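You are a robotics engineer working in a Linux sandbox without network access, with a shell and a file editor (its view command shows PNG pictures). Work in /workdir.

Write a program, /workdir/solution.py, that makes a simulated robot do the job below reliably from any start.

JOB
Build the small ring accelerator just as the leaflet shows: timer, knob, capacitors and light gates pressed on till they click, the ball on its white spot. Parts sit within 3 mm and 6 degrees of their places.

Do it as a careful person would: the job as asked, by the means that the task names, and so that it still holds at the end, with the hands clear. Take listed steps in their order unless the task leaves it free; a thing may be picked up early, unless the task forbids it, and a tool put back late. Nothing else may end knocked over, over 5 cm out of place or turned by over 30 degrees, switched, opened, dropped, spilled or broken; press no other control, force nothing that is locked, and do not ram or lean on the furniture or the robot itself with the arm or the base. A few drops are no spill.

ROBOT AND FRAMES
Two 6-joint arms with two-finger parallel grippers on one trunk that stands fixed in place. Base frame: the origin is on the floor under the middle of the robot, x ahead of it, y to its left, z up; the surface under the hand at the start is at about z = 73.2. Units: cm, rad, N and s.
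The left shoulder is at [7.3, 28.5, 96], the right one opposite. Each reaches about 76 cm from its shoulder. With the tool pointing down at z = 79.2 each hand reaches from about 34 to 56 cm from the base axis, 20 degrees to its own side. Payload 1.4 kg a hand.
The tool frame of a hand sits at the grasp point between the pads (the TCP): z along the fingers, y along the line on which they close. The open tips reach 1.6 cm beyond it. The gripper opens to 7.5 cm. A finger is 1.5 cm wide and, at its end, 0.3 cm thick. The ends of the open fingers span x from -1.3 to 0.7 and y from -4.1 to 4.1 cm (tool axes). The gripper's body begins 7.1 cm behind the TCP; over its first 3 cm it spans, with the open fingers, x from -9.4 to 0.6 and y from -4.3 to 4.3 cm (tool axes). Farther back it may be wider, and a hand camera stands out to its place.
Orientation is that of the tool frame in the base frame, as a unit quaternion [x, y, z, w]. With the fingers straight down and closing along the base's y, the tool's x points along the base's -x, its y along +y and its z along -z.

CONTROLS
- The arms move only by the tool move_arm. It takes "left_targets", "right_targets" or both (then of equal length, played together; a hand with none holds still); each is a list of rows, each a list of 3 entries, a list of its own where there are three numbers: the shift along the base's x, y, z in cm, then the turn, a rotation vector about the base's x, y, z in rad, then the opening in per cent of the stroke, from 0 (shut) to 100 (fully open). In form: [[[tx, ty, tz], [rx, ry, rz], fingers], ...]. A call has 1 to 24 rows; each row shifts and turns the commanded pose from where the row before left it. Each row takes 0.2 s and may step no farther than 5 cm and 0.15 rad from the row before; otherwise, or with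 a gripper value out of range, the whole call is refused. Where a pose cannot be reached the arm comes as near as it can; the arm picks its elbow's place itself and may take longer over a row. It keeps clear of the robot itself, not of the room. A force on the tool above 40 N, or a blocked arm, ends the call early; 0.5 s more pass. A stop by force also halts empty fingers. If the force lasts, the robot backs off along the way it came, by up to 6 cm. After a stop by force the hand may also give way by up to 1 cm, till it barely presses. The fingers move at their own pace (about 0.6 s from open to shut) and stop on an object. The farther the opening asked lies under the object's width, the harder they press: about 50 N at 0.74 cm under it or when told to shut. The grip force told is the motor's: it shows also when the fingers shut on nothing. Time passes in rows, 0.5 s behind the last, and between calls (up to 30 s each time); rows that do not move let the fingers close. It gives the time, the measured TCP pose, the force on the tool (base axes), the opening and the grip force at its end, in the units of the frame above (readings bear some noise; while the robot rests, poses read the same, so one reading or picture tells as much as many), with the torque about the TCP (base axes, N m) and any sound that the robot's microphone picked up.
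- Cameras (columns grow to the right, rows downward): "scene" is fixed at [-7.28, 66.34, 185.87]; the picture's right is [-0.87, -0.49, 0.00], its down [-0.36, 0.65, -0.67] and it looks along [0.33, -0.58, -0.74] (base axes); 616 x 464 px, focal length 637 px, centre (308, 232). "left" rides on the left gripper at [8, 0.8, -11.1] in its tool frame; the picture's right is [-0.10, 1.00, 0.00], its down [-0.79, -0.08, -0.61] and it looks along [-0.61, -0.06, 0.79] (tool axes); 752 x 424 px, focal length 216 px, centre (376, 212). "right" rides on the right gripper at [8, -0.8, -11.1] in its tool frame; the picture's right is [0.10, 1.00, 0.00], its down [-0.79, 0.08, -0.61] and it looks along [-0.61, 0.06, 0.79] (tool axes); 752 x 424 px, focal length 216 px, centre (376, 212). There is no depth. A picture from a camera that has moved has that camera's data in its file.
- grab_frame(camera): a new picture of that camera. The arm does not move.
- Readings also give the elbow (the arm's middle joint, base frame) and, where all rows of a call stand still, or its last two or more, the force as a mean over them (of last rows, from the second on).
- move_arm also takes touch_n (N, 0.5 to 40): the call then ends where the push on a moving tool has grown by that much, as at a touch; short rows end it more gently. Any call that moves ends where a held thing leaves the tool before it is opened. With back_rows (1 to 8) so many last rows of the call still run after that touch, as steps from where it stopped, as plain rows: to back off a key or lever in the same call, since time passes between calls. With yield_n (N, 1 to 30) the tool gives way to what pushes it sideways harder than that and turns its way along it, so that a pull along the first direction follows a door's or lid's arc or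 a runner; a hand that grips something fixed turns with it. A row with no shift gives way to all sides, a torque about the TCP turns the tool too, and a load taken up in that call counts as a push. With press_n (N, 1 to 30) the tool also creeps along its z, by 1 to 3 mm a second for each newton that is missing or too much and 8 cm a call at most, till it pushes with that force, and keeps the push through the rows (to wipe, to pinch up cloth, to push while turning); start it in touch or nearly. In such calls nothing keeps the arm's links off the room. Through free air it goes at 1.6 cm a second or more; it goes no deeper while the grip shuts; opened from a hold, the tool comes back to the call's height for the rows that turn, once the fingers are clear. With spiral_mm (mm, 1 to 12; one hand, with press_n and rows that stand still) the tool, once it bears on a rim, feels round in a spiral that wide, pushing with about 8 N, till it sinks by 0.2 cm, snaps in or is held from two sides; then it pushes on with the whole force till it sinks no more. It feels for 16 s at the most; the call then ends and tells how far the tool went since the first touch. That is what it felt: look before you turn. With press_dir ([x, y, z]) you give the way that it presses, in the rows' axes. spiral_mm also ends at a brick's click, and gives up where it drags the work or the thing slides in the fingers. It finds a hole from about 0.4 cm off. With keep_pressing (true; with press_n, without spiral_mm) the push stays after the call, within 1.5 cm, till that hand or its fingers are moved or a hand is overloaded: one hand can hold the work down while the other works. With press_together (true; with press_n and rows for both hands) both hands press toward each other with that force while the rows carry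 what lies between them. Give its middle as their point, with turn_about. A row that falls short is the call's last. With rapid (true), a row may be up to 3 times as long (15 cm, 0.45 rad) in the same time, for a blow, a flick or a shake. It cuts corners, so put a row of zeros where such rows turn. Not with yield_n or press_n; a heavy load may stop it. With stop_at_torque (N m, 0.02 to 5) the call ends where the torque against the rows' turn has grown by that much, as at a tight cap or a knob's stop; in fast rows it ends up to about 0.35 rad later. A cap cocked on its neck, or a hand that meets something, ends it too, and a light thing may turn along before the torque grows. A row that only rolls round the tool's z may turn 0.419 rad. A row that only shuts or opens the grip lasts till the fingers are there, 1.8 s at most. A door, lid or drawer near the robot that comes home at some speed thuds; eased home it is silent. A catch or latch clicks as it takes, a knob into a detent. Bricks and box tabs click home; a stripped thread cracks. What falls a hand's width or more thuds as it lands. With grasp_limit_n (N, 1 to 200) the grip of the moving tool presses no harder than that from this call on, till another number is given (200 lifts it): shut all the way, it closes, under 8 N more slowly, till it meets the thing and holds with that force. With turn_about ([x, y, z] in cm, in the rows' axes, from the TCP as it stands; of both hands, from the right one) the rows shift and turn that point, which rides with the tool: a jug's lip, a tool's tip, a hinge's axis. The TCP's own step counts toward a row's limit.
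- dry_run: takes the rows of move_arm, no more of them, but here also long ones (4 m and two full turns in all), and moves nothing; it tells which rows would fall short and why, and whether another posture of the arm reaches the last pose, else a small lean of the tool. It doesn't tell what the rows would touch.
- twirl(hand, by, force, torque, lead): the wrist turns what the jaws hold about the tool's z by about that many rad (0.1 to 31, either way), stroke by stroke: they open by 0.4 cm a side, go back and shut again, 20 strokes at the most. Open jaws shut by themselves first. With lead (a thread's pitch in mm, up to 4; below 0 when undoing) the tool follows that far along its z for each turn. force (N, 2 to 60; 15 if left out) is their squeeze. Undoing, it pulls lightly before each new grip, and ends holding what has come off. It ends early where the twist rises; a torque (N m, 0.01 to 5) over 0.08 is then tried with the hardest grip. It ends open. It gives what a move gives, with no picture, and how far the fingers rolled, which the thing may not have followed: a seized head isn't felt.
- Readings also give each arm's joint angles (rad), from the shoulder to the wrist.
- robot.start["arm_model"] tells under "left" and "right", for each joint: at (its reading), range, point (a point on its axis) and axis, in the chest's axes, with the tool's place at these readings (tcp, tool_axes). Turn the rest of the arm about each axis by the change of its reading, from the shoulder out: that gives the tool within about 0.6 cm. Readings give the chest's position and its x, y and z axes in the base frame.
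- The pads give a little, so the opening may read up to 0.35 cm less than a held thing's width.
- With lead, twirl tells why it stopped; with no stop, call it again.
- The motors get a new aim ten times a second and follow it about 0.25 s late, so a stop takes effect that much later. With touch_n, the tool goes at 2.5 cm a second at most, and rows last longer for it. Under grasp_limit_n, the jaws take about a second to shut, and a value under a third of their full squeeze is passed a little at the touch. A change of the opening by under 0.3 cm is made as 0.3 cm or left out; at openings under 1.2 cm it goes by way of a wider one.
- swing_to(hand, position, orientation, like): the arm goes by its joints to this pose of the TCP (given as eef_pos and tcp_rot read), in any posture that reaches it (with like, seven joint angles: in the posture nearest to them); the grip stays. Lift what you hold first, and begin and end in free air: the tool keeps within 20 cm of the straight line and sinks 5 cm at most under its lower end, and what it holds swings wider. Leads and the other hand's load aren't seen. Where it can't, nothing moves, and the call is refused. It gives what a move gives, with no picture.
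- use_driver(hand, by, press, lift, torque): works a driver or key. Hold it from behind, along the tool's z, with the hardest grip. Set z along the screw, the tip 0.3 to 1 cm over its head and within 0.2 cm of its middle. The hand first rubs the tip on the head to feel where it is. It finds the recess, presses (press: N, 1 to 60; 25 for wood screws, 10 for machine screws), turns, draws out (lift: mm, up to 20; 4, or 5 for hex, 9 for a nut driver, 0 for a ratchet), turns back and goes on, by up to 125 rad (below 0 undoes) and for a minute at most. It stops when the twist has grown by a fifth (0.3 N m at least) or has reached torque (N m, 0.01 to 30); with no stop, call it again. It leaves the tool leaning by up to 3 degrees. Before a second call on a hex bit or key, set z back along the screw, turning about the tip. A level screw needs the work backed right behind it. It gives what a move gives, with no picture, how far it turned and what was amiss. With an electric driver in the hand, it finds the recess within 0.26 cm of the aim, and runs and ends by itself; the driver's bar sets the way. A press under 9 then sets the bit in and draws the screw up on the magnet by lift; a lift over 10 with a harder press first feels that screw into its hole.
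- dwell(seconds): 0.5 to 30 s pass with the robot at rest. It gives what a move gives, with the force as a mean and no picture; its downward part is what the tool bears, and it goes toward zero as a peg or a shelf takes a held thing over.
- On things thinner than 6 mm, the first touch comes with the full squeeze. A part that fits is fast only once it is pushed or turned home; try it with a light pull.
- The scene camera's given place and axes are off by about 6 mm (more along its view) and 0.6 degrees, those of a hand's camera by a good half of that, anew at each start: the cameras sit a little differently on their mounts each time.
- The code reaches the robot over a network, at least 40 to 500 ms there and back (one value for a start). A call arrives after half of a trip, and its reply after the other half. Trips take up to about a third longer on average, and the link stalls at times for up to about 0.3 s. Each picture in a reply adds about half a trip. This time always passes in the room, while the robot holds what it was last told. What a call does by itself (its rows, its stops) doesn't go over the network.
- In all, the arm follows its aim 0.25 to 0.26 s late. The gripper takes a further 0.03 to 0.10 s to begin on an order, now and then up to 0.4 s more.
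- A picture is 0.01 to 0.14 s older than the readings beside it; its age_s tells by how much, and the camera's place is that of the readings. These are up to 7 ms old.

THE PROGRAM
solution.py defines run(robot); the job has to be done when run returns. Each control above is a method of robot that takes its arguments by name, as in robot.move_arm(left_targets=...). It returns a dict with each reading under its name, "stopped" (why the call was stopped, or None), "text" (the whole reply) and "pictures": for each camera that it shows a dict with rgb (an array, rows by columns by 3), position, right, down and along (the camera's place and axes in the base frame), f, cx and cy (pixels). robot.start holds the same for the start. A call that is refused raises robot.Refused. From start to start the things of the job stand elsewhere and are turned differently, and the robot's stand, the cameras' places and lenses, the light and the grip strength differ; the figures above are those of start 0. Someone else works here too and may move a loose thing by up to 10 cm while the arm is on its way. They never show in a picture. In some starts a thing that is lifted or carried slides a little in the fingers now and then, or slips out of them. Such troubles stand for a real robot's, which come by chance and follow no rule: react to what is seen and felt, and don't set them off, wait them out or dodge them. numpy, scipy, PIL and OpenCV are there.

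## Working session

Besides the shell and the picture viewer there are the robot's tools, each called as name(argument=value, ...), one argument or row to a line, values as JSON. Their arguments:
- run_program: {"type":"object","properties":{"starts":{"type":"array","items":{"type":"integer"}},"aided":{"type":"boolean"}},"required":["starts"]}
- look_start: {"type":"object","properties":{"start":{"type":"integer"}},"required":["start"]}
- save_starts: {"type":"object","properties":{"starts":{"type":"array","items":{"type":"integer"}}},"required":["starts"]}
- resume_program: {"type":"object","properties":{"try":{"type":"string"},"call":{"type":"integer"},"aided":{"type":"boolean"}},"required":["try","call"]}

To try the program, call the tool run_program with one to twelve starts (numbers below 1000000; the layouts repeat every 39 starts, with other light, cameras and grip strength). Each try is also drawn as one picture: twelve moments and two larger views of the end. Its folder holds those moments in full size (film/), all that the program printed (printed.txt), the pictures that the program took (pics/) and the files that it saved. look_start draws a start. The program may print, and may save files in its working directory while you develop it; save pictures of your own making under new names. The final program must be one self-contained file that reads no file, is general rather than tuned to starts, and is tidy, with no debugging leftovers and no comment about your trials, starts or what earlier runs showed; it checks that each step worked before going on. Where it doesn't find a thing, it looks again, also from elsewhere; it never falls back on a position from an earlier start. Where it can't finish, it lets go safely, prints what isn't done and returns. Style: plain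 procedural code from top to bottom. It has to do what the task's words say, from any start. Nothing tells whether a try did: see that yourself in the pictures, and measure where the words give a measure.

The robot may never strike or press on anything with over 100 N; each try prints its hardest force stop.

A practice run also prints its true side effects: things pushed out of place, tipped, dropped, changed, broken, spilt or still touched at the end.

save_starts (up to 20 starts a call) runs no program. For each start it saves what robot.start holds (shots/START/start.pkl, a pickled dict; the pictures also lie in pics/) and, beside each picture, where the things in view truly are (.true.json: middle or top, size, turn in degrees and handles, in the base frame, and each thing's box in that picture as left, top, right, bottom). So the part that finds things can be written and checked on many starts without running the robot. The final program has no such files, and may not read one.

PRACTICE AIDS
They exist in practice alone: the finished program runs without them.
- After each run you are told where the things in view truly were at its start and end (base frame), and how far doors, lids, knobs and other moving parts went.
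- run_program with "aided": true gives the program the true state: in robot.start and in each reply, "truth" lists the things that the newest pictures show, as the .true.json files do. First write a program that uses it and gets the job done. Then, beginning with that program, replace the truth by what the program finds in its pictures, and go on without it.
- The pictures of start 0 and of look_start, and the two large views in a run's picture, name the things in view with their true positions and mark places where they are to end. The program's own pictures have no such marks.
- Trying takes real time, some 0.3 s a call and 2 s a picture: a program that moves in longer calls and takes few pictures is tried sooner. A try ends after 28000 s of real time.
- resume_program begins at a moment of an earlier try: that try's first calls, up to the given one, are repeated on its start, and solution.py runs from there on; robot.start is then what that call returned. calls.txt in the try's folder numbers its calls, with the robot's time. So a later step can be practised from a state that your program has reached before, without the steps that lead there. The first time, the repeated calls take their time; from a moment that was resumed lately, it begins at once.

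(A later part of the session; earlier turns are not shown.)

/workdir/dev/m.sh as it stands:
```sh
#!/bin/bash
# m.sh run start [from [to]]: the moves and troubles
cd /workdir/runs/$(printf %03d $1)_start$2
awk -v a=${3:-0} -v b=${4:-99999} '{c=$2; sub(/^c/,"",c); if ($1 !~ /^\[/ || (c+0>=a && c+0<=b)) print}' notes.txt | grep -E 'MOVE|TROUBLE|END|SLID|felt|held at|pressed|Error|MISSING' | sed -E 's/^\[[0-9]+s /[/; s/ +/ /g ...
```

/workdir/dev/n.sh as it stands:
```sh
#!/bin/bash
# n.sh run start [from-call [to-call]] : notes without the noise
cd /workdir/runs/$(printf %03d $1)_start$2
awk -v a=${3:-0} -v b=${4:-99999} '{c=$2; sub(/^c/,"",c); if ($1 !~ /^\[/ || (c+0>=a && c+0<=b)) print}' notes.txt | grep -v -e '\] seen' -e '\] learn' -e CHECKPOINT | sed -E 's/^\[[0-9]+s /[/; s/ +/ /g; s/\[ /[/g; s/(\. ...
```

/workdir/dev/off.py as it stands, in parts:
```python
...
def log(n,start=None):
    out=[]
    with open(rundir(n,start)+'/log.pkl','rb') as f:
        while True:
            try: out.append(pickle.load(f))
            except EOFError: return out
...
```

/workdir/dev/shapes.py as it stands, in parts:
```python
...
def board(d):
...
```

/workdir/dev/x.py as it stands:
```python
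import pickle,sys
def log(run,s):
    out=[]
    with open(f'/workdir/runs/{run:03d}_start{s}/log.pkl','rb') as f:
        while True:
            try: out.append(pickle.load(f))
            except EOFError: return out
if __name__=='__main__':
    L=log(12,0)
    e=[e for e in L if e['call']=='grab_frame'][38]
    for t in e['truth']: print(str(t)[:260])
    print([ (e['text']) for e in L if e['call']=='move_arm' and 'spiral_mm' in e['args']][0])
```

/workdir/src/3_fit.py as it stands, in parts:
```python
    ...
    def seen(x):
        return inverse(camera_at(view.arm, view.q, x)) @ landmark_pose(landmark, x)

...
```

View /workdir/v/a.png

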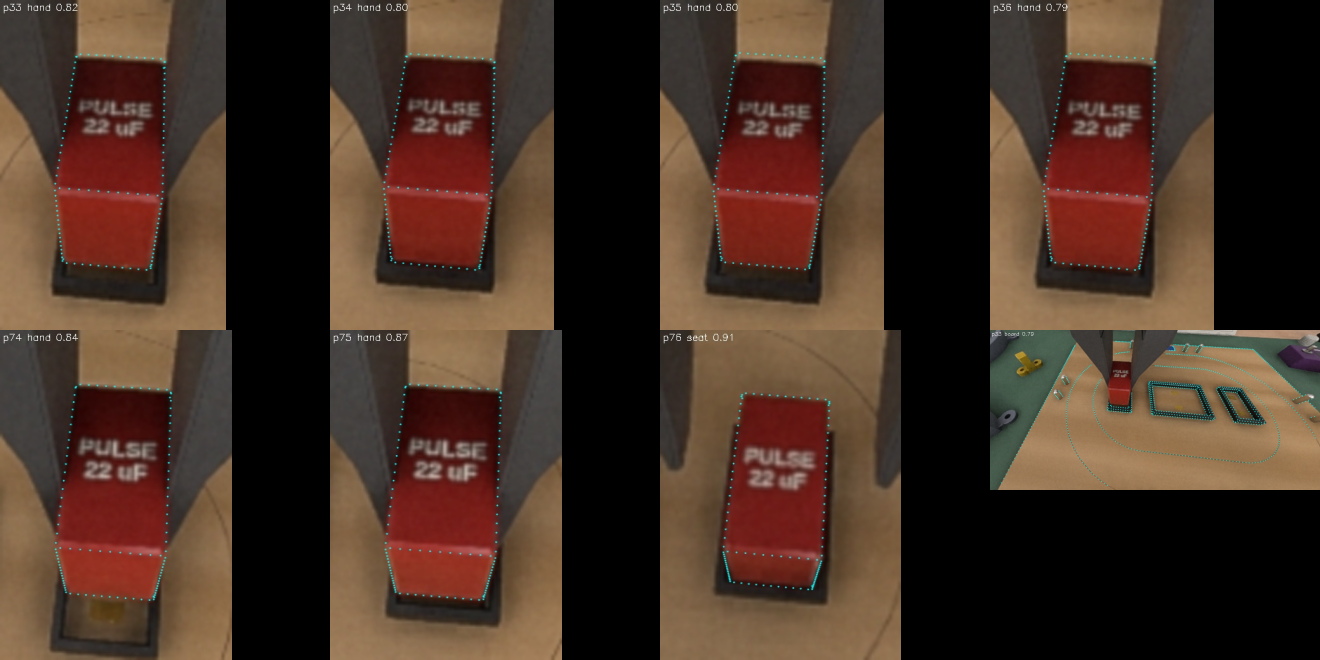

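```bash
cd /workdir/dev && cat > e2.py <<'EOF'
from off import *
from x import log
L=log(13,44)
for k in list(range(462,484)):
    e=L[k]; cs=[t for t in e.get('truth',[]) if 'capac' in t['name'] and t['centre'][1]<-20]
    print(k,e['call'],e.get('right_eef_pos'),e.get('right_opening'),e.get('right_ft_force'),[(c['centre'],c['size'],c['tilt']) for c in cs], 'truth' in e)
print([k for k in L[470].keys()])
for s in (39,40,42):
    L=log(13,s)
    for e in L[::-1]:
        cs=[t for t in e.get('truth',[]) if 'capac' in t['name']]
        if len(cs)==2: print(s,cs); break
EOF
python e2.py | cut -c1-600
```

```text
462 move_arm [45.96, -27.07, 78.22] 2.11 [3.4, 0.0, 0.0] [] True
463 grab_frame None None None [] True
464 move_arm [45.69, -27.16, 77.79] 2.11 [2.3, -0.1, -1.0] [] True
465 move_arm [46.07, -27.14, 78.23] 2.11 [-0.3, -0.3, -1.2] [] True
466 move_arm [45.97, -27.19, 78.07] 2.11 [-0.6, 0.0, 0.3] [] True
467 move_arm [45.89, -27.22, 77.82] 2.11 [0.1, 0.1, -0.1] [] True
468 move_arm [45.86, -27.2, 77.63] 2.11 [-3.7, -0.1, 1.1] [] True
469 move_arm [45.88, -27.27, 77.54] 2.11 [-1.8, 0.5, 0.9] [] True
470 move_arm [45.94, -27.16, 77.43] 2.11 [1.5, 0.2, 3.3] [] True
471 move_arm [45.93, -27.22, 77.4] 2.11 [-0.2, -0.2, 2.8] [] True
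472 move_arm [45.95, -27.24, 77.31] 2.11 [-0.5, -0.4, 4.7] [] True
473 move_arm [46.0, -27.21, 77.2] 2.11 [-0.3, 0.4, 8.3] [] True
474 move_arm [45.99, -27.15, 77.11] 2.11 [-0.5, 0.0, 8.6] [] True
475 move_arm [46.03, -27.12, 76.99] 2.11 [2.6, -0.2, 10.7] [] True
476 move_arm [46.0, -27.13, 76.89] 2.11 [-1.2, -0.8, 14.7] [] True
477 move_arm [45.99, -27.18, 76.58] 2.11 [0.3, 0.3, 15.6] [] True
478 move_arm [45.88, -27.19, 76.87] 2.11 [0.0, -0.2, 0.1] [] True
479 move_arm [45.92, -27.24, 76.77] 4.0 [-1.2, 0.1, -0.9] [] True
480 move_arm [45.8, -27.25, 76.86] 4.0 [-1.0, -0.5, -0.4] [] True
481 move_arm [45.91, -27.41, 77.81] 4.0 [1.9, -0.5, -1.6] [] True
482 move_arm [46.05, -27.21, 80.92] 4.0 [0.9, 1.1, -1.5] [] True
483 grab_frame None None None [] True
['stopped', 'text', 'time_s', 'left_eef_pos', 'left_tcp_rot', 'left_ft_force', 'left_torque', 'left_opening', 'left_finger_force', 'left_joint angles', 'left_elbow', 'right_eef_pos', 'right_tcp_rot', 'right_ft_force', 'right_torque', 'right_opening', 'right_finger_force', 'right_joint angles', 'right_elbow', "right joints allow a turn about the tool's z of", 'chest position', 'chest axes', 'truth', 'call', 'args', 'state']
```

```bash
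cd /workdir/dev && cat > e2.py <<'EOF'
from off import *
from x import log
L=log(13,44)
for k in (463,466,470,476,477,478,483):
    print(k,[(t['name'][:9],t['centre'],t['size'][2],t['tilt']) for t in L[k]['truth'] if 'capac' in t['name'] or 'timer' in t['name']],len(L[k]['truth']))
for s in (2,7,39,40,42,45,55,58):
    L=log(13,s); seen=set()
    for k,e in enumerate(L):
        for t in e.get('truth',[]):
            if 'capac' in t['name'] and 75.5<t['centre'][2]<76.5 and (t['centre'][2],) not in seen: seen.add((t['centre'][2],)); print(s,k,e['call'],t['centre'],t['size'],t['tilt'],t['foot_top_z'])
EOF
python e2.py | cut -c1-300; ./n.sh 13 42 | grep -B28 -A3 "pressed True" | head -60 | cut -c1-130
```

```text
463 [] 16
466 [] 16
470 [] 16
476 [] 16
477 [] 16
478 [] 16
483 [] 16
2 277 move_arm [45.5, -44.7, 76.0] [2.2, 4.0, 3.4] 1 [74.3, 77.7]
2 278 move_arm [45.8, -44.9, 75.6] [2.2, 4.0, 3.4] 1 [73.9, 77.3]
2 587 move_arm [45.7, -44.5, 75.8] [2.2, 4.0, 3.4] 1 [74.0, 77.5]
39 222 move_arm [23.2, -56.5, 76.4] [2.2, 4.0, 3.4] 1 [74.7, 78.1]
39 223 move_arm [23.3, -56.4, 75.6] [2.2, 4.0, 3.4] 1 [73.9, 77.3]
39 292 move_arm [43.3, 6.0, 76.0] [2.2, 4.0, 3.4] 85 [73.8, 78.2]
39 351 move_arm [26.3, -56.1, 75.9] [2.2, 4.0, 3.4] 91 [73.8, 77.9]
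39 352 move_arm [26.4, -56.3, 75.7] [2.2, 4.0, 3.4] 91 [73.7, 77.7]
39 377 move_arm [22.6, -56.6, 76.3] [2.2, 4.0, 3.4] 1 [74.6, 78.1]
39 481 move_arm [22.8, -15.1, 75.8] [2.2, 4.0, 3.4] 2 [74.0, 77.5]
39 607 move_arm [23.0, -15.2, 76.2] [2.2, 4.0, 3.4] 2 [74.5, 78.0]
40 169 move_arm [25.4, 3.0, 76.4] [2.2, 4.0, 3.4] 1 [74.6, 78.1]
40 170 move_arm [25.3, 2.9, 75.6] [2.2, 4.0, 3.4] 2 [73.8, 77.3]
40 545 grab_frame [33.2, -26.9, 76.0] [2.2, 4.0, 3.4] 2 [74.3, 77.8]
42 431 grab_frame [39.5, -15.6, 76.0] [2.2, 4.0, 3.4] 0 [74.3, 77.7]
55 147 move_arm [38.0, 6.4, 76.4] [2.2, 4.0, 3.4] 8 [74.5, 78.4]
55 148 move_arm [38.0, 6.1, 76.3] [2.2, 4.0, 3.4] 8 [74.4, 78.3]
55 183 move_arm [33.2, -12.8, 75.8] [2.2, 4.0, 3.4] 13 [73.7, 77.9]
55 229 move_arm [35.6, -26.9, 76.2] [2.2, 4.0, 3.4] 1 [74.5, 78.0]
55 230 move_arm [35.8, -27.0, 75.6] [2.2, 4.0, 3.4] 0 [73.9, 77.3]
55 329 move_arm [30.0, -9.5, 75.7] [2.2, 4.0, 3.4] 0 [74.0, 77.4]
58 234 move_arm [23.9, -66.3, 76.1] [2.2, 4.0, 3.4] 2 [74.3, 77.8]
58 324 move_arm [33.5, -22.1, 76.4] [2.2, 4.0, 3.4] 1 [74.7, 78.2]
58 337 move_arm [36.3, 1.0, 76.2] [2.2, 4.0, 3.4] 1 [74.5, 78.0]
58 338 move_arm [36.3, 1.0, 75.7] [2.2, 4.0, 3.4] 1 [74.0, 77.4]
58 543 move_arm [35.6, 1.1, 76.3] [2.2, 4.0, 3.4] 3 [74.5, 78.1]
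[c276 p52] felt [-0.3 0.6 -6.7 -0.0 -0.1 0.0] False [1.6 0.6 4.1]
[c278 p53] refit 0.6 0.7 [-0.1 -0.2 0.9 0.5 -0.0 -0.1] free -0.1 [0.8 2.4 -1.0 7.4 -1.5 -0.0]
[c278 p53] stuck [0.0 0.1 -6.4 -0.1 -2.1 -0.2]
[c279 p53] rise [0.4 0.1 -1.5 0.0 -0.0 0. ] lag [0.4 0.1 3.4] [0.2 0.7 -0.6]
[c280 p53] rise [1.7 0.5 -7.7 0.1 -0.2 0. ] lag [2.2 0.6 5.7] [0. 0.8 -1.1]
[c280 p53] lower [1.7 0.7 -14.2 -0.0 -2.3 -0.2] lag [0. 0. 0.] [0. 0.8 -1.1]
[c281 p53] lower [-1.2 -0.8 -13.6 -0.4 0.1 0.1] lag [-1.2 -0.7 -2.2] [2. 0.4 -0.9]
[c283 p54] refit 0.6 0.7 [-0.1 -0.4 1.0 0.1 -0. -0.1] free -0.1 [-0.2 -1.4 1.9 -1.6 0.0 -0.4]
[c283 p54] settle [0.0 0.2 -3.3 -0.0 0.3 0.0]
[c284 p54] settle [-1.6 0.4 -2.2 -0.1 0.3 0.2]
[c285 p54] settle [-0.5 -0.8 0.8 -0.0 -0.0 -0.3]
[c286 p54] lower [0.3 -0.3 -8.9 0.0 -0.0 -0.0] lag [0. 0. 0.] [2.8 1.4 -0.5]
[c287 p54] lower [-0.1 0.2 -7.9 0.0 0.0 0.0] lag [-0.1 0.2 -2.0] [0.6 0.2 0.5]
[c288 p54] lower [0.3 0.4 -7.5 0.0 -0.0 0.0] lag [0.2 0.7 -4.6] [0.2 -1.2 1.4]
[c289 p54] lower [-0.1 -0.4 -6.0 0.0 0.0 -0.0] lag [0.1 0.2 -6.1] [-3.4 -1.5 3.5]
[c290 p54] held at [0.1 -0.3 -5.6 0.0 0.0 -0.0] False
[c291 p54] circled 0.3 [0.1 -0.2 -6.1 -0.0 -0.2 0.1] lag [0.4 -0.3 -3.9] [-0.6 -1.3 2.1]
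[c292 p54] circled 0.4 [0.3 0.1 -6.4 -0.1 0.1 -0.2] lag [0.7 -0.2 -3.8] [-0.4 -0.4 1.8]
[c293 p54] circled 0.5 [0.4 -0.6 -4.3 0.0 -0.1 -0.0] lag [1.2 -0.8 -1.3] [2.8 1.2 1.1]
[c294 p54] circled 0.3 [0.2 0.5 -3.3 0.1 0.0 0.4] lag [1.1 0.2 -2.4] [1. -0.9 1.4]
[c295 p54] circled 0.4 [0.6 -0. -3.3 -0.3 0.3 -0.3] lag [1.3 0.8 -3.5] [-0.3 1.3 1.1]
[c296 p54] circled 0.5 [1.1 -0.2 -2.8 0.4 -0.4 0.1] lag [2.1 1.2 -2.9] [1. 0.5 1.2]
[c296 p54] felt [1.1 -0.2 -2.8 0.4 -0.4 0.1] False [1. 0.5 1.2]
[c296 p54] press [1.1 -0.2 -2.8 0.4 -0.4 0.1] lag [2.1 1.2 -2.9] [1. 0.5 1.2]
[c297 p54] press [0.7 0.0 -1.6 0.2 -0.2 0.1] lag [1.7 1.5 -8.7] [0. -0.3 4.5]
[c298 p54] press [1.1 0.3 -0.1 -0.3 0.2 -0.0] lag [2.0 1.8 -14.2] [0.1 -0.5 7.2]
[c299 p54] press [0.5 0.1 0.4 -0.2 0.2 -0.0] lag [1.4 1.6 -20.7] [-1.9 -1.9 10.6]
[c300 p54] TEXT ['heard: snap']
[c300 p54] pressed True [0.3 0.1 4.3 -0.1 0.1 -0.0] [-1.9 -1.6 10.7]
[c303 p54] rise [1.5 0.5 -1.7 0.1 -0.3 0. ] lag [1.5 0.5 3.3] [0.3 0. 0.2]
[c304 p54] rise [-1.0 -0.7 -12.0 -0.0 0.3 -0.0] lag [0.5 -0.1 3.2] [1.8 0.3 -0.4]
[c305 p54] rise [0.2 -0.2 -41.4 0.0 -0.0 -0.0] lag [0.7 -0.4 1.7] [-2.7 -0.6 1.5]
--
[c453 p80] lower [-0.9 -0.3 -3.8 0.0 0.1 0.2] lag [-3.1 -0.3 -8.9] [-2.1 1. 4.2]
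[c454 p80] held at [-0.8 0.4 -3.7 0.1 0.1 0.2] False
[c455 p80] circled 0.3 [0.5 -0.9 -4.6 -0.3 0.0 -0.6] lag [-2.4 -0.8 -2.8] [-1. 1.2 1.9]
[c456 p80] circled 0.4 [0.0 -0.4 -4.4 -0.2 -0.3 0.2] lag [-2.3 -1.2 -3.2] [1. 1. 3.1]
[c457 p80] circled 0.5 [0.2 -1.1 -4.1 -0. -0.1 0.0] lag [-2.1 -2.5 -3.2] [1.2 0.9 3.4]
[c458 p80] circled 0.7 [0.0 -0.8 -4.2 -0.2 0.3 -0.1] lag [-2.0 -3.3 -3.6] [-1.8 1.2 2.4]
[c459 p80] circled 0.8 [-0.9 0.1 -4.7 -0.2 -0.1 0.0] lag [-3.0 -3.2 -3.9] [0.4 1.9 3.7]
[c459 p80] felt [-0.9 0.1 -4.7 -0.2 -0.1 0.0] False [0.4 1.9 3.7]
[c461 p81] refit 0.6 0.7 [0.2 0.0 1.7 0.9 0.9 -0.7] free -0.0 [0.1 -0.0 2.0 1.0 1.6 -0.7]
[c461 p81] stuck [0.7 0.1 -6.1 -1.2 0.8 1. ]
[c462 p81] rise [1.4 0.7 -1.9 0.0 -0.3 0.1] lag [1.4 0.7 3.1] [-1.3 0.3 -0.3]
[c463 p81] rise [0.5 0.0 -10.6 0.0 -0.4 0. ] lag [2.1 0.7 2.8] [0.5 -0.1 -1.4]
[c463 p81] lower [1.3 0.1 -16.7 -1.2 0.3 1. ] lag [0. 0. 0.] [0.5 -0.1 -1.4]
[c464 p81] lower [-1.6 2.2 -14.4 0.0 0.5 0.0] lag [-1.6 2.3 -2.7] [-2.9 0.7 0.1]
[c466 p82] refit 0.6 0.8 [-0.6 -0. -0.7 0. 0.1 0.0] free -0.1 [-0.7 0.0 -0.9 0.0 0.2 0.0]
[c466 p82] settle [-1.1 -0.9 -0.2 0.7 -0.7 -0.7]
[c467 p82] settle [1.3 -0.9 2.1 0.2 -0.8 -0.5]
[c468 p82] lower [0.1 0.4 -9.7 0.1 0.4 -0.0] lag [0. 0. 0.] [1.7 0.4 -1.3]
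[c469 p82] lower [-1.2 -0.2 -8.9 -0.2 0.3 0.1] lag [-1.3 -0.2 -2.2] [-0.7 0.5 -0.9]
[c470 p82] lower [-0.3 -0.1 -5.8 -0.3 -0.0 0.1] lag [-1.7 -0.3 -2.2] [1.5 0.8 -0.5]
[c471 p82] lower [-0.4 -0.7 -4.7 -0.2 0.0 0.0] lag [-2.1 -1.1 -4.2] [1.8 0.2 2.6]
[c472 p82] lower [-0.2 -1.1 -3.7 0.3 0.0 0.0] lag [-2.3 -2.3 -6.1] [-3.1 1.1 3.7]
[c473 p82] lower [-0.3 -0.2 -3.2 0.1 0.1 0.1] lag [-2.7 -2.6 -8.6] [-0.3 0.9 4.7]
[c474 p82] lower [0.3 -0.2 -2.2 0.1 0.0 0.1] lag [-2.5 -2.8 -10.7 ] [-0.2 1. 6.5]
[c475 p82] held at [0.2 -0.2 -1.9 0.1 0.0 0.1] False
[c475 p82] press [0.2 -0.2 -1.9 0.1 0.0 0.1] lag [-0.5 -2.7 -11.1] [-1.9 1.5 8.7]
[c476 p82] press [-0.1 0.5 0.1 0.0 -0.2 -0.2] lag [-0.9 -1.8 -16.0] [-2.6 2.1 12.5]
```

```bash
cd /workdir/dev && cat > e2.py <<'EOF'
from off import *
from x import log
for s,rng in ((44,range(721,733)),(42,range(286,304)),(42,range(470,482))):
  L=log(13,s); print(s)
  for k in rng:
    e=L[k]; cs=[t for t in e.get('truth',[]) if ('capac' in t['name'] or 'timer' in t['name']) and t['centre'][2]>75.4]
    print(k,e['call'][:4],e.get('right_eef_pos'),e.get('right_opening'),e.get('right_ft_force'),[(c['centre'],c['tilt']) for c in cs], 'snap' in e.get('text',''))
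EOF
python e2.py | cut -c1-200; ./m.sh 13 42 | grep -A3 "MOVE timer"
```

```text
44
721 move [46.04, -18.99, 77.53] 3.9 [0.7, -0.2, 1.9] [] False
722 move [45.93, -19.22, 77.12] 3.9 [-2.3, 0.1, -0.2] [] False
723 move [46.02, -19.24, 77.1] 3.9 [2.2, 0.4, 1.4] [] False
724 move [46.01, -19.25, 77.06] 3.9 [-1.6, -1.4, 3.6] [] False
725 move [45.99, -19.19, 77.01] 3.9 [-0.9, -0.5, 4.3] [] False
726 move [46.0, -19.21, 76.96] 3.9 [-3.2, -1.7, 8.3] [] False
727 move [45.98, -19.21, 76.94] 3.9 [-2.3, -1.8, 10.3] [] False
728 move [45.98, -19.15, 76.86] 3.9 [-4.6, -1.4, 12.6] [] False
729 move [45.96, -19.19, 76.75] 3.9 [-6.3, -1.2, 17.3] [] True
730 move [46.01, -19.34, 76.98] 3.9 [-2.5, -1.1, 0.7] [] False
731 move [46.04, -19.32, 76.95] 5.79 [0.3, 0.8, -0.4] [] False
732 move [45.94, -19.36, 77.03] 5.79 [2.8, 0.3, -2.0] [] False
42
286 move [39.09, -15.08, 77.83] 2.11 [2.8, 1.4, -0.5] [] False
287 move [39.1, -15.16, 77.76] 2.11 [0.6, 0.2, 0.5] [] False
288 move [39.09, -15.13, 77.71] 2.11 [0.2, -1.2, 1.4] [] False
289 move [39.08, -15.09, 77.58] 2.11 [-3.4, -1.5, 3.5] [] False
290 move [39.08, -15.1, 77.54] 2.11 [-0.3, -0.2, 5.0] [] False
291 move [39.1, -15.12, 77.61] 2.11 [-0.6, -1.3, 2.1] [] False
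292 move [39.11, -15.17, 77.59] 2.11 [-0.4, -0.4, 1.8] [] False
293 move [39.06, -15.12, 77.4] 2.11 [2.8, 1.2, 1.1] [] False
294 move [39.07, -15.16, 77.3] 2.11 [1.0, -0.9, 1.4] [] False
295 move [39.04, -15.14, 77.27] 2.11 [-0.3, 1.3, 1.1] [] False
296 move [39.03, -15.07, 77.24] 2.11 [1.0, 0.5, 1.2] [] False
297 move [39.07, -15.12, 77.16] 2.11 [0.0, -0.3, 4.5] [] False
298 move [39.07, -15.13, 77.01] 2.11 [0.1, -0.5, 7.2] [] False
299 move [39.03, -15.08, 76.92] 2.11 [-1.9, -1.9, 10.6] [] False
300 move [39.05, -15.08, 76.5] 2.11 [-1.9, -1.6, 10.7] [] True
301 move [39.05, -15.12, 76.64] 2.11 [0.9, -0.1, -0.2] [] False
302 move [39.05, -15.15, 76.63] 4.0 [0.9, 0.6, -0.2] [] False
303 move [38.87, -15.25, 76.8] 4.0 [0.3, 0.0, 0.2] [] False
42
470 move [38.41, -31.38, 78.21] 3.91 [1.5, 0.8, -0.5] [([39.5, -15.6, 76.0], 0)] False
471 move [38.42, -31.34, 78.11] 3.91 [1.8, 0.2, 2.6] [([39.5, -15.6, 76.0], 0)] False
472 move [38.4, -31.28, 78.0] 3.91 [-3.1, 1.1, 3.7] [([39.5, -15.6, 76.0], 0)] False
473 move [38.43, -31.36, 77.94] 3.91 [-0.3, 0.9, 4.7] [([39.5, -15.6, 76.0], 0)] False
474 move [38.42, -31.36, 77.9] 3.91 [-0.2, 1.0, 6.5] [([39.5, -15.6, 76.0], 0)] False
475 move [38.4, -31.39, 77.84] 3.91 [-1.9, 1.5, 8.7] [([39.5, -15.6, 76.0], 0)] False
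476 move [38.44, -31.38, 77.64] 3.91 [-2.6, 2.1, 12.5] [([39.5, -15.6, 76.0], 0)] False
477 move [38.43, -31.4, 77.25] 3.91 [-3.3, 1.9, 16.2] [([39.5, -15.6, 76.0], 0)] True
478 move [38.41, -31.39, 77.43] 3.91 [-2.0, 0.0, 2.4] [([39.5, -15.6, 76.0], 0)] False
479 move [38.38, -31.35, 77.4] 5.8 [-0.8, -0.6, 0.2] [([39.5, -15.6, 76.0], 0)] False
480 move [38.22, -31.36, 77.41] 5.8 [0.4, -0.5, -0.3] [([39.5, -15.6, 76.0], 0)] False
481 move [38.53, -31.4, 78.66] 5.8 [0.5, 0.0, -1.0] [([39.5, -15.6, 76.0], 0)] False
[c483 p83] MOVE timer right [30.6 -56.9] 4.0 1.0 to [38.9 -23.2] True 0.8
[c503 p87] held at [-0.4 0.8 -1.7]
[c505 p87] pressed True [0.0 0.7 0.6]
[c511 p88] MOVE knob right [56.7 -26.2] 1.9 1.0 to [38.8 -25.1] True 1.0
```

```bash
cd /workdir/dev && cat > e2.py <<'EOF'
import re,sys,numpy as np
def nums(s): return [float(x) for x in re.findall(r'-?\d+\.?\d*(?:e-?\d+)?',s)]
for s in map(int,sys.argv[2:]):
    kind=None; seq=[]; n=0
    for l in open(f'/workdir/runs/013_start{s}/notes.txt'):
        t=l.split('] ',1)[-1].strip()
        if t.startswith('MOVE'): kind=t.split()[1]; w=t.split(']')[1].split()[0]; seq=[]
        if kind!=sys.argv[1]: continue
        if t.startswith('refit'): seq=[]
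        if t.startswith('lower') or t.startswith('press '): v=nums(t); seq.append(f'{-v[2]:.1f}/{v[-1]:.0f}')
        if t.startswith('circled'): v=nums(t); seq.append(f'c{-v[3]:.1f}/{v[-1]:.0f}')
        if t.startswith('held'): seq.append(f'H{-nums(t)[2]:.1f}')
        if t.startswith('felt') or t.startswith('pressed'): n+=1; print(s,w,' '.join(seq),t[:12] if 'pressed' in t else '') if n<8 or 'pressed' in t else 0
EOF
python e2.py capacitor 7 40 45 58
```

```text
7 2.2 9.0/1 8.9/2 8.5/4 H8.8 c6.2/1 c6.6/2 c6.1/4 c6.2/3 c6.1/2 
7 2.2 9.0/-0 6.0/-0 5.0/0 4.4/0 3.7/3 H3.2 c5.6/1 c5.8/2 c5.8/1 c5.8/1 c6.0/2 
7 2.2 9.9/0 7.6/-0 6.1/1 5.4/1 4.8/3 H4.4 c5.5/2 c5.6/3 c5.5/3 c5.5/2 c5.5/3 
7 2.2 10.1/-1 7.8/-0 6.8/1 5.6/2 5.6/2 H4.6 c6.0/3 c5.9/3 c6.0/2 c6.6/1 c6.3/3 
7 2.2 10.3/0 8.8/1 8.1/-0 6.7/2 6.0/4 H6.0 c6.3/2 c6.3/1 c6.3/1 c6.7/0 c6.8/1 
7 2.2 9.4/-1 9.1/0 7.0/2 6.3/2 5.4/2 H5.3 c6.4/1 c6.8/0 c6.9/1 c6.9/-1 c7.1/1 
7 2.2 10.4/-1 9.0/1 6.7/-1 5.5/1 5.4/3 H5.1 c6.1/0 c6.8/1 c6.8/1 c6.2/0 c6.5/0 
7 4.0 10.4/-1 9.8/0 8.3/-0 5.8/-0 5.0/2 4.1/2 3.7/4 H2.5 2.5/6 2.4/9 0.4/10 -0.5/12 pressed True
40 2.2 9.1/-0 7.0/1 6.6/2 5.8/2 5.2/3 H4.5 c6.3/2 c6.7/2 c6.8/2 c6.6/2 c6.6/2 
40 2.2 9.0/-1 7.8/0 7.0/3 6.1/3 5.4/6 H5.3 c6.3/3 c6.2/3 c6.3/2 c6.3/3 c6.5/2 
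40 2.2 8.1/0 7.6/2 6.6/3 6.2/3 H5.8 c6.4/3 c6.5/3 c7.2/2 c7.4/1 c7.3/3 
40 2.2 10.6/0 8.9/1 7.9/2 6.4/2 6.4/4 H6.1 c6.7/2 c7.3/2 c7.4/2 c7.5/2 c7.8/0 
40 2.2 9.7/-0 8.2/2 7.9/2 6.8/5 H6.8 c7.0/3 c6.8/3 c6.8/4 c6.5/4 c7.1/3 
40 2.2 9.8/-0 8.9/1 7.6/3 6.7/4 6.4/6 H5.7 c6.6/4 c6.5/2 c7.0/4 c6.7/2 c7.2/2 
40 2.2 9.7/-0 9.1/0 8.0/2 7.3/3 6.0/6 H5.7 c6.5/5 c6.9/2 c7.4/3 c7.2/2 c7.2/3 
40 4.0 9.2/-0 6.4/-1 4.2/0 3.8/3 2.9/3 H2.9 2.9/5 1.5/8 -0.3/12 pressed True
40 4.0 9.0/-1 8.3/0 6.0/0 4.6/2 3.6/6 H2.9 2.9/7 0.9/12 pressed True
45 2.2 10.7/-0 10.5/0 8.3/0 6.9/1 6.4/1 H4.7 c7.2/0 c7.5/-0 c7.3/0 c6.7/1 c7.2/1 
45 2.2 11.4/-1 9.3/-0 7.6/1 6.2/3 5.9/2 H5.8 c6.2/3 c6.0/0 c6.5/2 c6.0/2 c6.2/1 
45 2.2 8.9/-1 9.4/-0 7.3/1 5.8/2 H5.7 c6.5/1 c6.6/1 c6.8/-0 c6.9/0 c6.9/0 
45 2.2 11.0/-0 9.3/0 7.5/-0 5.8/1 6.4/2 H5.1 c6.1/3 c6.4/2 c6.8/2 c6.2/1 c6.7/-1 
45 2.2 9.0/-1 8.7/-1 6.2/0 6.3/-0 5.0/1 4.7/2 H4.1 c5.4/1 c5.4/4 c5.4/2 c6.1/1 c6.4/2 
45 2.2 9.9/-1 7.6/0 7.2/0 6.7/2 5.7/3 H4.7 c6.0/2 c6.4/2 c6.7/2 c6.1/2 c6.3/3 
45 2.2 8.0/-0 7.9/-1 7.4/1 6.2/2 H6.1 c6.5/1 c7.4/1 c7.0/1 c7.8/0 c6.5/0 
45 4.0 11.6/-0 9.9/0 7.2/-1 3.1/-0 -0.5/-1 -1.1/3 H-1.1 -1.1/7 -1.1/10 -1.1/12 -1.5/15 -2.3/19 -2.0/20 -2.3/25 -3.1/28 -4.0/30 pressed Fals
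45 4.0 8.9/-0 6.6/0 4.7/-0 2.4/-0 2.3/3 1.8/3 H1.8 1.8/8 1.8/7 0.5/11 -0.8/12 pressed True
58 2.2 9.3/1 9.2/2 8.7/3 7.8/5 H7.2 c7.0/3 c7.3/3 c7.6/4 c7.4/2 c7.1/3 
58 2.2 9.4/0 8.7/1 7.5/4 7.5/6 H6.4 c6.9/3 c7.2/5 c6.8/4 c7.0/4 c7.4/3 
58 2.2 10.1/0 8.9/1 8.3/4 7.7/6 H6.9 c7.3/3 c7.0/4 c7.0/4 c7.1/4 c7.0/5 
58 2.2 10.0/0 9.9/1 8.4/2 7.6/5 H7.4 c7.1/2 c7.3/1 c7.5/0 c7.4/3 c7.5/1 
58 2.2 9.1/-1 8.0/-1 6.9/1 5.3/4 5.0/4 H4.9 c5.7/2 c6.4/2 c6.2/-0 c6.5/1 c6.8/0 
58 2.2 8.8/-1 8.8/-1 7.3/0 5.6/4 5.4/4 H5.0 c6.1/1 c6.4/3 c6.9/0 c6.5/1 c6.9/1 
58 2.2 10.1/0 8.6/-1 7.7/1 6.4/4 5.4/6 H5.4 c6.3/4 c6.5/2 c6.4/2 c6.2/1 c6.5/1 
```

```bash
cd /workdir && dev/n.sh 13 44 729 740 | cut -c1-140; dev/n.sh 13 47 | grep -v -e settle -e rise | tail -42 | cut -c1-200; for s in 7 39 40 42; do echo == $s; dev/m.sh 13 $s | awk '/MOVE/{k=$4} k!="capacitor"' | cut -c1-90; done
```

```text
[c729 p104] TEXT ['heard: snap']
[c729 p104] pressed True [-0.2 -0.3 0.7 -0.2 -0.1 -0.2] [-6.3 -1.2 17.3]
[c732 p104] rise [1.3 0.1 -0.9 0.0 -0.3 0. ] lag [1.4 0.2 4.0] [2.8 0.3 -2. ]
[c733 p104] rise [0.5 -0.0 -10.5 0.1 -0.2 -0.0] lag [1.9 0.1 5.5] [-0.1 -0.5 -0.7]
[c734 p104] rise [-1.3 0.1 -40.8 0.1 0.1 -0.1] lag [0.5 0.3 4.6] [1.6 -0.3 -0.9]
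[c735 p105] board search 0.4
[c735 p105] TROUBLE the board is not where it was
[c739 p106] board search 0.7
[c739 p106] MOVE timer right [46.0 -19.8 75.4] 4.0 1.0 to [45.9 -19.7 74.2 ] True 0.9 [-0. 0.0 -1. ]
[c3 p1] board search 0.7
[c5 p2] board search 0.6
[c22 p9] board search 0.5
[c26 p11] board search 0.5
[c41 p18] TEXT ["left hand out of reach, approached as far as the arm can: row 5 (row 5: the arm would meet the robot's body; short by 1.1 cm and 0.0 rad)"]
[c41 p18] TROUBLE the arm has not arrived: None
[c46 p19] board search 0.7
[c48 p20] board search 0.5
[c65 p27] board search 0.5
[c69 p29] board search 0.5
[c84 p36] TEXT ["left hand out of reach, approached as far as the arm can: row 5 (row 5: the arm would meet the robot's body; short by 0.9 cm and 0.0 rad)"]
[c84 p36] TROUBLE the arm has not arrived: None
[c89 p37] board search 0.7
[c91 p38] board search 0.5
[c94 p39] board search 0.5
[c108 p45] board search 0.5
[c112 p47] board search 0.5
[c127 p54] TEXT ["left hand out of reach, approached as far as the arm can: row 5 (row 5: the arm would meet the robot's body; short by 0.9 cm and 0.0 rad)"]
[c127 p54] Traceback (most recent call last):
 File "solution.py", line 2343, in run
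 try: _run(Logged(robot))
 ~~~~^^^^^^^^^^^^^^^
 File "solution.py", line 2288, in run
 prepare()
 ~~~~~~~^^
 File "solution.py", line 2254, in prepare
 survey()
 ~~~~~~^^
 File "solution.py", line 1848, in survey
 views.insert(0, look_at(np.array([x + ahead, y - arm.side * aside, MAT_TOP]), 26, arms=[arm]))
 ~~~~~~~^^^^^^^^^^^^^^^^^^^^^^^^^^^^^^^^^^^^^^^^^^^^^^^^^^^^^^^^^^^^^^^^^^^^^^
 File "solution.py", line 1595, in look_at
 travel(arm, T)
 ~~~~~~^^^^^^^^
 File "solution.py", line 1531, in travel
 drive(arm, goal)
 ~~~~~^^^^^^^^^^^
 File "solution.py", line 1540, in drive
 raise Trouble("the arm has not arrived: " + str(world.reply["stopped"]))
<run_path>.Trouble: the arm has not arrived: None

[c127 p54] END cpu 14.6 MB 183
== 7
[c616 p94] MOVE timer right [38.7 -69.0] 4.0 1.0 to [40.8 -23.5] True 0.9
[c626 p97] TROUBLE the board is not where it was
[c643 p99] MOVE timer right [29.8 -62.4] 4.0 1.0 to [40.8 -23.5] True 1.8
[c653 p102] TROUBLE the board is not where it was
[c672 p104] MOVE timer right [29.8 -62.4] 4.0 1.0 to [40.7 -23.5] True 2.0
[c681 p106] TROUBLE the arm has not arrived: stopped in row 4 (right hand): the held thing
[c685 p107] MOVE timer right [29.3 -62.1] 4.0 1.0 to [40.7 -23.6] True 0.9
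[c694 p110] TROUBLE the board is not where it was
[c711 p112] MOVE timer right [29.9 -62.5] 4.0 1.0 to [40.8 -23.4] True 1.8
[c720 p115] TROUBLE the board is not where it was
[c738 p117] MOVE blue coil right [28.8 -49.7] 4.6 1.0 to [48.7 -24.0] True 0.4
[c760 p121] held at [-1.1 -0.3 0.0]
[c766 p122] MOVE orange coil right [41.6 -52.6] 4.6 1.0 to [32.7 -23.0] True 0.5
[c776 p125] TROUBLE the board is not where it was
[c793 p127] MOVE orange coil right [36.0 -51.0] 4.6 1.0 to [32.7 -23.0] True 1.4
[c803 p130] TROUBLE the board is not where it was
[c820 p132] MOVE orange coil right [36.1 -50.9] 4.6 1.0 to [32.6 -22.9] True 2.3
[c829 p135] TROUBLE the board is not where it was
[c847 p137] MOVE orange coil right [35.9 -50.9] 4.6 1.0 to [32.7 -23.] True 2.8
[c857 p140] TROUBLE the board is not where it was
[c874 p142] MOVE orange coil right [36.0 -50.8] 4.6 1.0 to [32.7 -23.0] True 3.7
[c883 p145] TROUBLE the board is not where it was
[c901 p147] MOVE track curve left [43.7 5.2] 3.2 1.0 to [35.7 -12.4] True 1.0
[c911 p150] SLID [0.9 -0.3 -0.3 0.0 0.5 4.4]
[c927 p151] held at [1.0 0.9 2.3]
[c934 p152] MOVE track curve right [57.9 3.1] 3.2 1.0 to [47.2 -52.7] False 4.3
[c956 p155] MOVE track curve right [47.8 -53.2] 3.2 1.0 to [34.3 -33.8] True 0.6
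[c965 p157] TROUBLE the arm has not arrived: stopped in row 5 (right hand): the held thing
[c969 p158] MOVE track curve right [26.9 6.1] 3.2 1.0 to [34.3 -33.8] True 0.6
[c978 p161] TROUBLE the board is not where it was
[c998 p162] MISSING ['orange coil', 'timer', 'capacitor', 'track curve', 'track curve', 't
[c998 p162] END cpu 88.4 MB 313
== 39
[c620 p107] MOVE timer right [41.0 -66.7] 4.0 1.0 to [40.6 -33.9] True 0.9
[c642 p111] held at [-0.1 -0.1 -0.4]
[c644 p111] pressed True [-0.1 0.0 1.1]
[c650 p112] MOVE knob right [57.1 -63.8] 1.9 1.0 to [28.1 10.1] False 5.4
[c663 p115] TROUBLE the way down is stopped: stopped in row 1 (right hand): the held thing
[c667 p116] MOVE knob right [27.9 10.2] 1.9 1.0 to [40.5 -35.7] True 1.1
[c680 p120] SLID [0.4 -0.5 0.7 0.0 -1.5 -7.4]
[c691 p120] held at [0.0 0.0 -0.6]
[c692 p120] pressed True [0.5 0.8 0.4]
[c698 p121] MOVE blue coil right [27.4 -81.6] 4.6 1.0 to [48.6 -34.3] True 1.3
[c722 p125] held at [-1.1 -1.4 0.4]
[c728 p126] MOVE orange coil right [29.3 -64.5] 4.6 1.0 to [32.5 -33.3] True 0.4
[c754 p130] held at [-0.7 -0.1 0.2]
[c760 p131] MOVE track curve right [39.9 -5.4] 3.2 1.0 to [46.9 -23.5] True 0.6
[c772 p134] SLID [1.1 -0.5 1.3 0. 0.1 5.4]
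[c786 p135] held at [0.2 0.1 3.6]
[c792 p136] MOVE track curve right [30.7 -5.0] 3.2 1.0 to [34.2 -44.1] True 0.6
[c794 p137] MOVE track curve right [37.0 -3.2] 3.2 1.0 to [34.2 -44.1] True 0.6
[c804 p140] TROUBLE the board is not where it was
[c820 p142] MOVE track curve right [53.7 -4.9] 3.2 1.0 to [45.2 -44.9] True 1.4
[c830 p144] TROUBLE the arm has not arrived: stopped in row 5 (right hand): the held thing
[c834 p145] MOVE track curve right [23.3 -1.2] 3.2 1.0 to [45.2 -44.9] True 0.6
[c843 p148] SLID [1.3 0.4 1.0 -0.4 -0.2 -5.0]
[c861 p149] held at [-0.8 0.6 -0.0]
[c867 p150] MOVE track curve right [36.5 -4.7] 3.2 1.0 to [34.2 -44.0] True 1.1
[c894 p154] held at [-1.7 1.4 -1.6]
[c900 p155] TROUBLE the board is not where it was
[c904 p156] MOVE track curve right [52.5 -4.9] 3.2 1.0 to [35.5 -22.7] True 0.9
[c914 p159] SLID [1.0 -0.0 0.1 0.2 -0.0 5.3]
[c924 p160] held at [-0.6 -1.1 -23.7]
[c936 p160] felt [2.1 1.4 -3.7]
[c946 p161] MISSING ['capacitor', 'track curve', 'lock clip', 'lock clip', 'lock clip', 'l
[c946 p161] END cpu 95.1 MB 324
== 40
[c541 p85] MOVE timer right [50.3 -46.3] 4.0 1.0 to [32.2 -19.3] True 0.9
[c543 p86] MOVE timer right [47.7 -53.9] 4.0 1.0 to [32.2 -19.3] True 0.9
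[c557 p90] SLID [-0.5 0.5 -5.7 0.7 1.3 -0.2]
[c557 p90] TROUBLE the board is not where it was
[c575 p92] MOVE timer right [21.8 -62.8] 4.0 1.0 to [32.3 -19.4] True 0.9
[c597 p96] held at [0.2 -0.5 0.8]
[c598 p96] pressed True [-0.0 0.1 2.4]
[c604 p97] MOVE knob right [51.4 -73.1] 1.9 1.0 to [24.7 9.5] False 5.1
[c612 p99] TROUBLE the fingers have not shut on the part
[c615 p99] MOVE knob right [51.5 -73.3] 1.9 1.0 to [24.7 9.5] False 6.1
[c625 p101] TROUBLE the fingers have not shut on the part
[c629 p101] MOVE knob right [52.5 -73.3] 1.9 1.0 to [21.9 -62.9] False 7.1
[c640 p103] TROUBLE the fingers have not shut on the part
[c644 p103] MOVE knob right [51.2 -73.4] 1.9 2.2 to [32.1 -21.1] True 7.9
[c663 p111] MOVE knob right [18.5 -66.4] 1.9 1.0 to [32.1 -21.1] True 1.1
[c673 p114] TROUBLE the board is not where it was
[c691 p116] MOVE knob right [24.7 9.4] 1.9 1.0 to [32.1 -21.4] True 2.2
[c716 p120] held at [-0.1 -0.6 1.0]
[c717 p120] pressed True [0.0 -0.7 3.0]
[c723 p121] MOVE blue coil right [29.5 -52.1] 4.6 1.0 to [40.2 -19.9] True 0.4
[c743 p125] held at [-0.7 -0.8 2.8]
[c749 p126] MOVE orange coil right [37.0 -64.5] 4.6 1.0 to [24.3 -18.8] True 0.6
[c761 p129] TROUBLE the board is not where it was
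[c779 p131] MOVE orange coil right [27.0 -49.6] 4.6 1.0 to [24.2 -18.7] True 0.6
[c802 p135] held at [0.4 -0.4 4.3]
[c808 p136] MOVE track curve left [30.3 10.0] 3.2 1.0 to [27.4 -8.2] True 0.6
[c818 p139] SLID [1.1 -0.3 -0.2 -0.0 -0.1 5.0]
[c837 p140] held at [-0.4 0.4 1.0]
[c843 p141] MOVE track curve right [38.5 10.3] 3.2 1.0 to [36.9 -30.4] True 1.5
[c872 p145] held at [0.7 -0.8 1.2]
[c878 p146] MOVE track curve left [46.8 8.6] 3.2 1.0 to [38.8 -9.1] True 2.2
[c909 p150] held at [1.0 0.3 -0.0]
[c919 p152] TROUBLE no grasp suits the part
[c923 p153] TROUBLE no grasp suits the part
[c927 p154] TROUBLE no grasp suits the part
[c931 p155] TROUBLE no grasp suits the part
[c935 p156] TROUBLE no grasp suits the part
[c937 p156] MOVE lock clip left [66.9 3.8] 1.4 1.0 to [28.1 6.1] False 5.3
[c942 p157] MOVE lock clip left [67.0 3.9] 1.4 2.2 to [28.1 6.1] False 8.8
[c973 p160] MISSING ['track curve', 'lock clip', 'lock clip', 'lock clip', 'lock clip', 'l
[c973 p160] END cpu 85.3 MB 320
== 42
[c483 p83] MOVE timer right [30.6 -56.9] 4.0 1.0 to [38.9 -23.2] True 0.8
[c503 p87] held at [-0.4 0.8 -1.7]
[c505 p87] pressed True [0.0 0.7 0.6]
[c511 p88] MOVE knob right [56.7 -26.2] 1.9 1.0 to [38.8 -25.1] True 1.0
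[c538 p92] held at [-0.7 -0.7 2.2]
[c538 p92] pressed True [-0.7 -0.7 2.2]
[c544 p93] MOVE blue coil right [32.1 -47.3] 4.6 1.0 to [46.9 -23.8] True 0.4
[c567 p97] held at [-1.1 0.0 0.7]
[c573 p98] MOVE orange coil right [26.7 -67.8] 4.6 1.0 to [30.9 -22.6] True 0.4
[c599 p102] held at [-0.9 0.0 -0.6]
[c605 p103] MOVE track curve left [36.6 5.5] 3.2 1.0 to [34.0 -12.2] True 0.7
[c616 p106] SLID [0.8 -0.7 0.1 -0.0 0.4 4.]
[c636 p107] held at [-0.6 -0.0 0.9]
[c642 p108] MOVE track curve right [45.2 7.2] 3.2 1.0 to [45.4 -13.1] True 2.0
[c661 p112] TROUBLE the board is not where it was
[c663 p112] TROUBLE in recovery there is no room to set the part down
[c678 p114] MOVE track curve right [29.1 8.1] 3.2 1.0 to [45.2 -13.1] True 0.7
[c687 p117] TROUBLE the board is not where it was
[c704 p119] MOVE track curve left [56.4 7.6] 3.2 1.0 to [25.8 4.9] False 4.6
[c714 p121] TROUBLE the arm has not arrived: stopped in row 10 (left hand): the held thing
[c721 p123] MOVE track curve right [32.3 6.2] 3.2 1.0 to [32.4 -33.6] True 1.2
[c744 p127] held at [-0.1 0.3 -22.7]
[c751 p127] felt [3.1 4.2 -21.5]
[c768 p129] held at [-0.3 0.0 -21.2]
[c773 p129] felt [-0.1 -1.0 -21.0]
[c775 p130] TROUBLE the board is not where it was
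[c794 p132] MOVE track curve left [45.3 7.1] 3.2 1.0 to [45.3 -13.0] True 5.1
[c811 p136] held at [-2.3 -0.6 -25.8]
[c816 p136] felt [0.8 1.7 -26.8]
[c822 p138] TROUBLE the board is not where it was
[c840 p140] MOVE lock clip right [22.6 -0.2] 1.4 1.0 to [37.8 -38.8] True 0.5
[c859 p144] held at [-0.5 0.3 5.8]
[c865 p145] MOVE lock clip left [48.1 20.2] 1.2 1.0 to [40.1 -7.5] True 2.3
[c892 p149] held at [0.6 0.8 -0.4]
[c898 p150] TROUBLE the part does not sit on its place
[c900 p150] MOVE lock clip right [29.9 21.0] 1.2 1.0 to [50.0 -18.9] True 3.0
[c932 p154] held at [-0.8 -0.2 1.4]
[c938 p155] TROUBLE the part does not sit on its place
[c944 p155] MISSING ['track curve', 'track curve', 'track curve', 'lock clip', 'lock clip'
[c944 p155] END cpu 86.6 MB 320
```

```bash
cd /workdir && sed -n '/^def unsettle/,$p' src/3_fit.py | head -150; ls runs/013_start7/pics | sed -n '95,100p'
```

```text
def unsettle(landmark, length, angle):
    """Allows for a landmark lying elsewhere than the filter has it."""
    world.doubt[landmark.slot, landmark.slot] += np.square([length, length, angle])


def expected(view, landmark):
    T, jacobian = forecast(view, landmark, world.state)
    return T, jacobian @ world.doubt @ jacobian.T + arm_noise(T)


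def warmth_of(view):
    """Redness against greenness, which tells wood from mat whatever the shadows."""
    red, green, _ = np.moveaxis(cv2.GaussianBlur(view.light, (0, 0), 1) + 0.004, 2, 0)
    return np.log(red / green).clip(-0.5, 0.5)


def warm_edges(view):
    return partial(edge_candidates, np.dstack([warmth_of(view) + 1] * 3))


def track_mat(view, screens):
    """Calibrates on the edges of the mat, as far as they are in sight."""
    T, doubt = expected(view, MAT)
    rough = fit_edges(view, MAT_EDGE, T, 6 * doubt, screens, WIDE[1:3], finder=warm_edges(view))
    fit = fit_edges(view, MAT_EDGE, rough.pose, restated(spread(0.5, 2 * DEG), inverse(T)), screens, NARROW[1:])
    return fit.score > 0.75 and fit.support > 25 and learn(view, MAT, fit)


def track_board(view, screens=()):
    """Fits the board, with what is built on it, near its known place; None if it is not there."""
    T, doubt = expected(view, BOARD)
    screens = [gripper_screen(view), *screens]
    fits = []
    for widen, search in ((2, MEDIUM), (30, WIDE)):
        if all(fit.score < 0.62 for fit in fits):
            rough = fit_edges(view, world.built, T, widen * doubt, screens, search)
            fits.append(fit_edges(view, world.built, rough.pose, spread(0.5, 2 * DEG), screens, NARROW[1:]))
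    fit = max(fits, key=lambda f: f.score)
    show("board", view, world.built, fit, screens)
    return fit if fit.score > 0.54 and fit.support > 40 and learn(view, BOARD, fit) else None


def search_board(view):
    """Looks for the board anywhere in the view: a wooden rectangle with mat around it."""
    ground, shown = ground_map(view, warmth_of(view), BOARD_TOP)

    def plank(x, y):
        beyond = np.maximum(abs(x) - BOARD_HALF[0], abs(y) - BOARD_HALF[1])
        return balanced(beyond < 0, (beyond > 0) & (beyond < 3))

    score, place = best_place(ground * shown, plank, np.arange(0, PI, 3 * DEG), shown)
    note("board search", score)
    if score < 0.25:
        return None
    T, screens = inverse(view.pose) @ shift(z=BOARD_TOP) @ place, [gripper_screen(view)]
    doubt = spread(2.0, 4 * DEG)
    rough = fit_edges(view, board_shape(True), T, doubt, screens, WIDE[:3], finder=warm_edges(view))
    if world.board_known and (inverse(view.pose @ rough.pose) @ board_pose())[0, 0] < 0:
        rough.pose = rough.pose @ turn("z", PI)
    fit = max((fit_edges(view, world.built, rough.pose, doubt, screens, search) for search in (WIDE[1:], MEDIUM)),
              key=lambda f: f.score)
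    show("search", view, world.built, fit, screens)
    if fit.score < 0.54 or fit.support < 150:
        return None
    if not world.board_known:
        marks = project(view, carry(fit.pose, [(x, y, 0) for x in (-1.6, -0.8, 0, 0.8, 1.6) for y in (11.5, -11.5)]))
        u, v = marks.round().astype(int).clip(0, view.size - 1).T
        signs = (colour_mask(view, "blue")[v, u] * 1 - colour_mask(view, "orange")[v, u]) * inside(view, marks)
        vote = signs[::2].sum() - signs[1::2].sum()
        if abs(vote) < 3:
            return None
        if vote < 0:
            fit = fit_edges(view, world.built, fit.pose @ turn("z", PI), doubt, screens, NARROW)
    elif learn(view, BOARD, fit):
        return fit
    T = view.pose @ fit.pose
    world.state[BOARD.slot] = T[0, 3], T[1, 3], np.arctan2(T[1, 0], T[0, 0])
    unsettle(BOARD, 10, 0.3)
    return fit if learn(view, BOARD, fit) else None
155_right.json
155_right.png
173_right.json
173_right.png
178_right.json
178_right.png
```

```bash
cd /workdir && ls runs/013_start7/show | grep -E '^(096|097|102|125|161)_' ; python - <<'EOF'
import cv2,glob,numpy as np
fs=[sorted(glob.glob(f'/workdir/runs/013_start{s}/show/{p:03d}_*board.jpg'))[0] for s,p in ((7,97),(7,125),(44,105),(39,140),(40,114),(42,112))]
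ims=[]
for f in fs:
    im=cv2.imread(f); k=min(760/im.shape[1],430/im.shape[0]); im=cv2.resize(im,None,fx=k,fy=k,interpolation=cv2.INTER_AREA); ims.append(np.pad(im,((0,430-im.shape[0]),(0,760-im.shape[1]),(0,0))))
cv2.imwrite('v/a.png',np.vstack([np.hstack(ims[i:i+2]) for i in (0,2,4)]))
EOF
```

```text
096_0165_grasp.jpg
097_0166_hand.jpg
097_0167_board.jpg
097_0168_board.jpg
097_0169_search.jpg
102_0174_hand.jpg
102_0175_board.jpg
102_0176_board.jpg
102_0177_search.jpg
125_0209_hand.jpg
125_0210_board.jpg
125_0211_board.jpg
125_0212_search.jpg
161_0263_hand.jpg
161_0264_board.jpg
161_0265_board.jpg
161_0266_search.jpg
```

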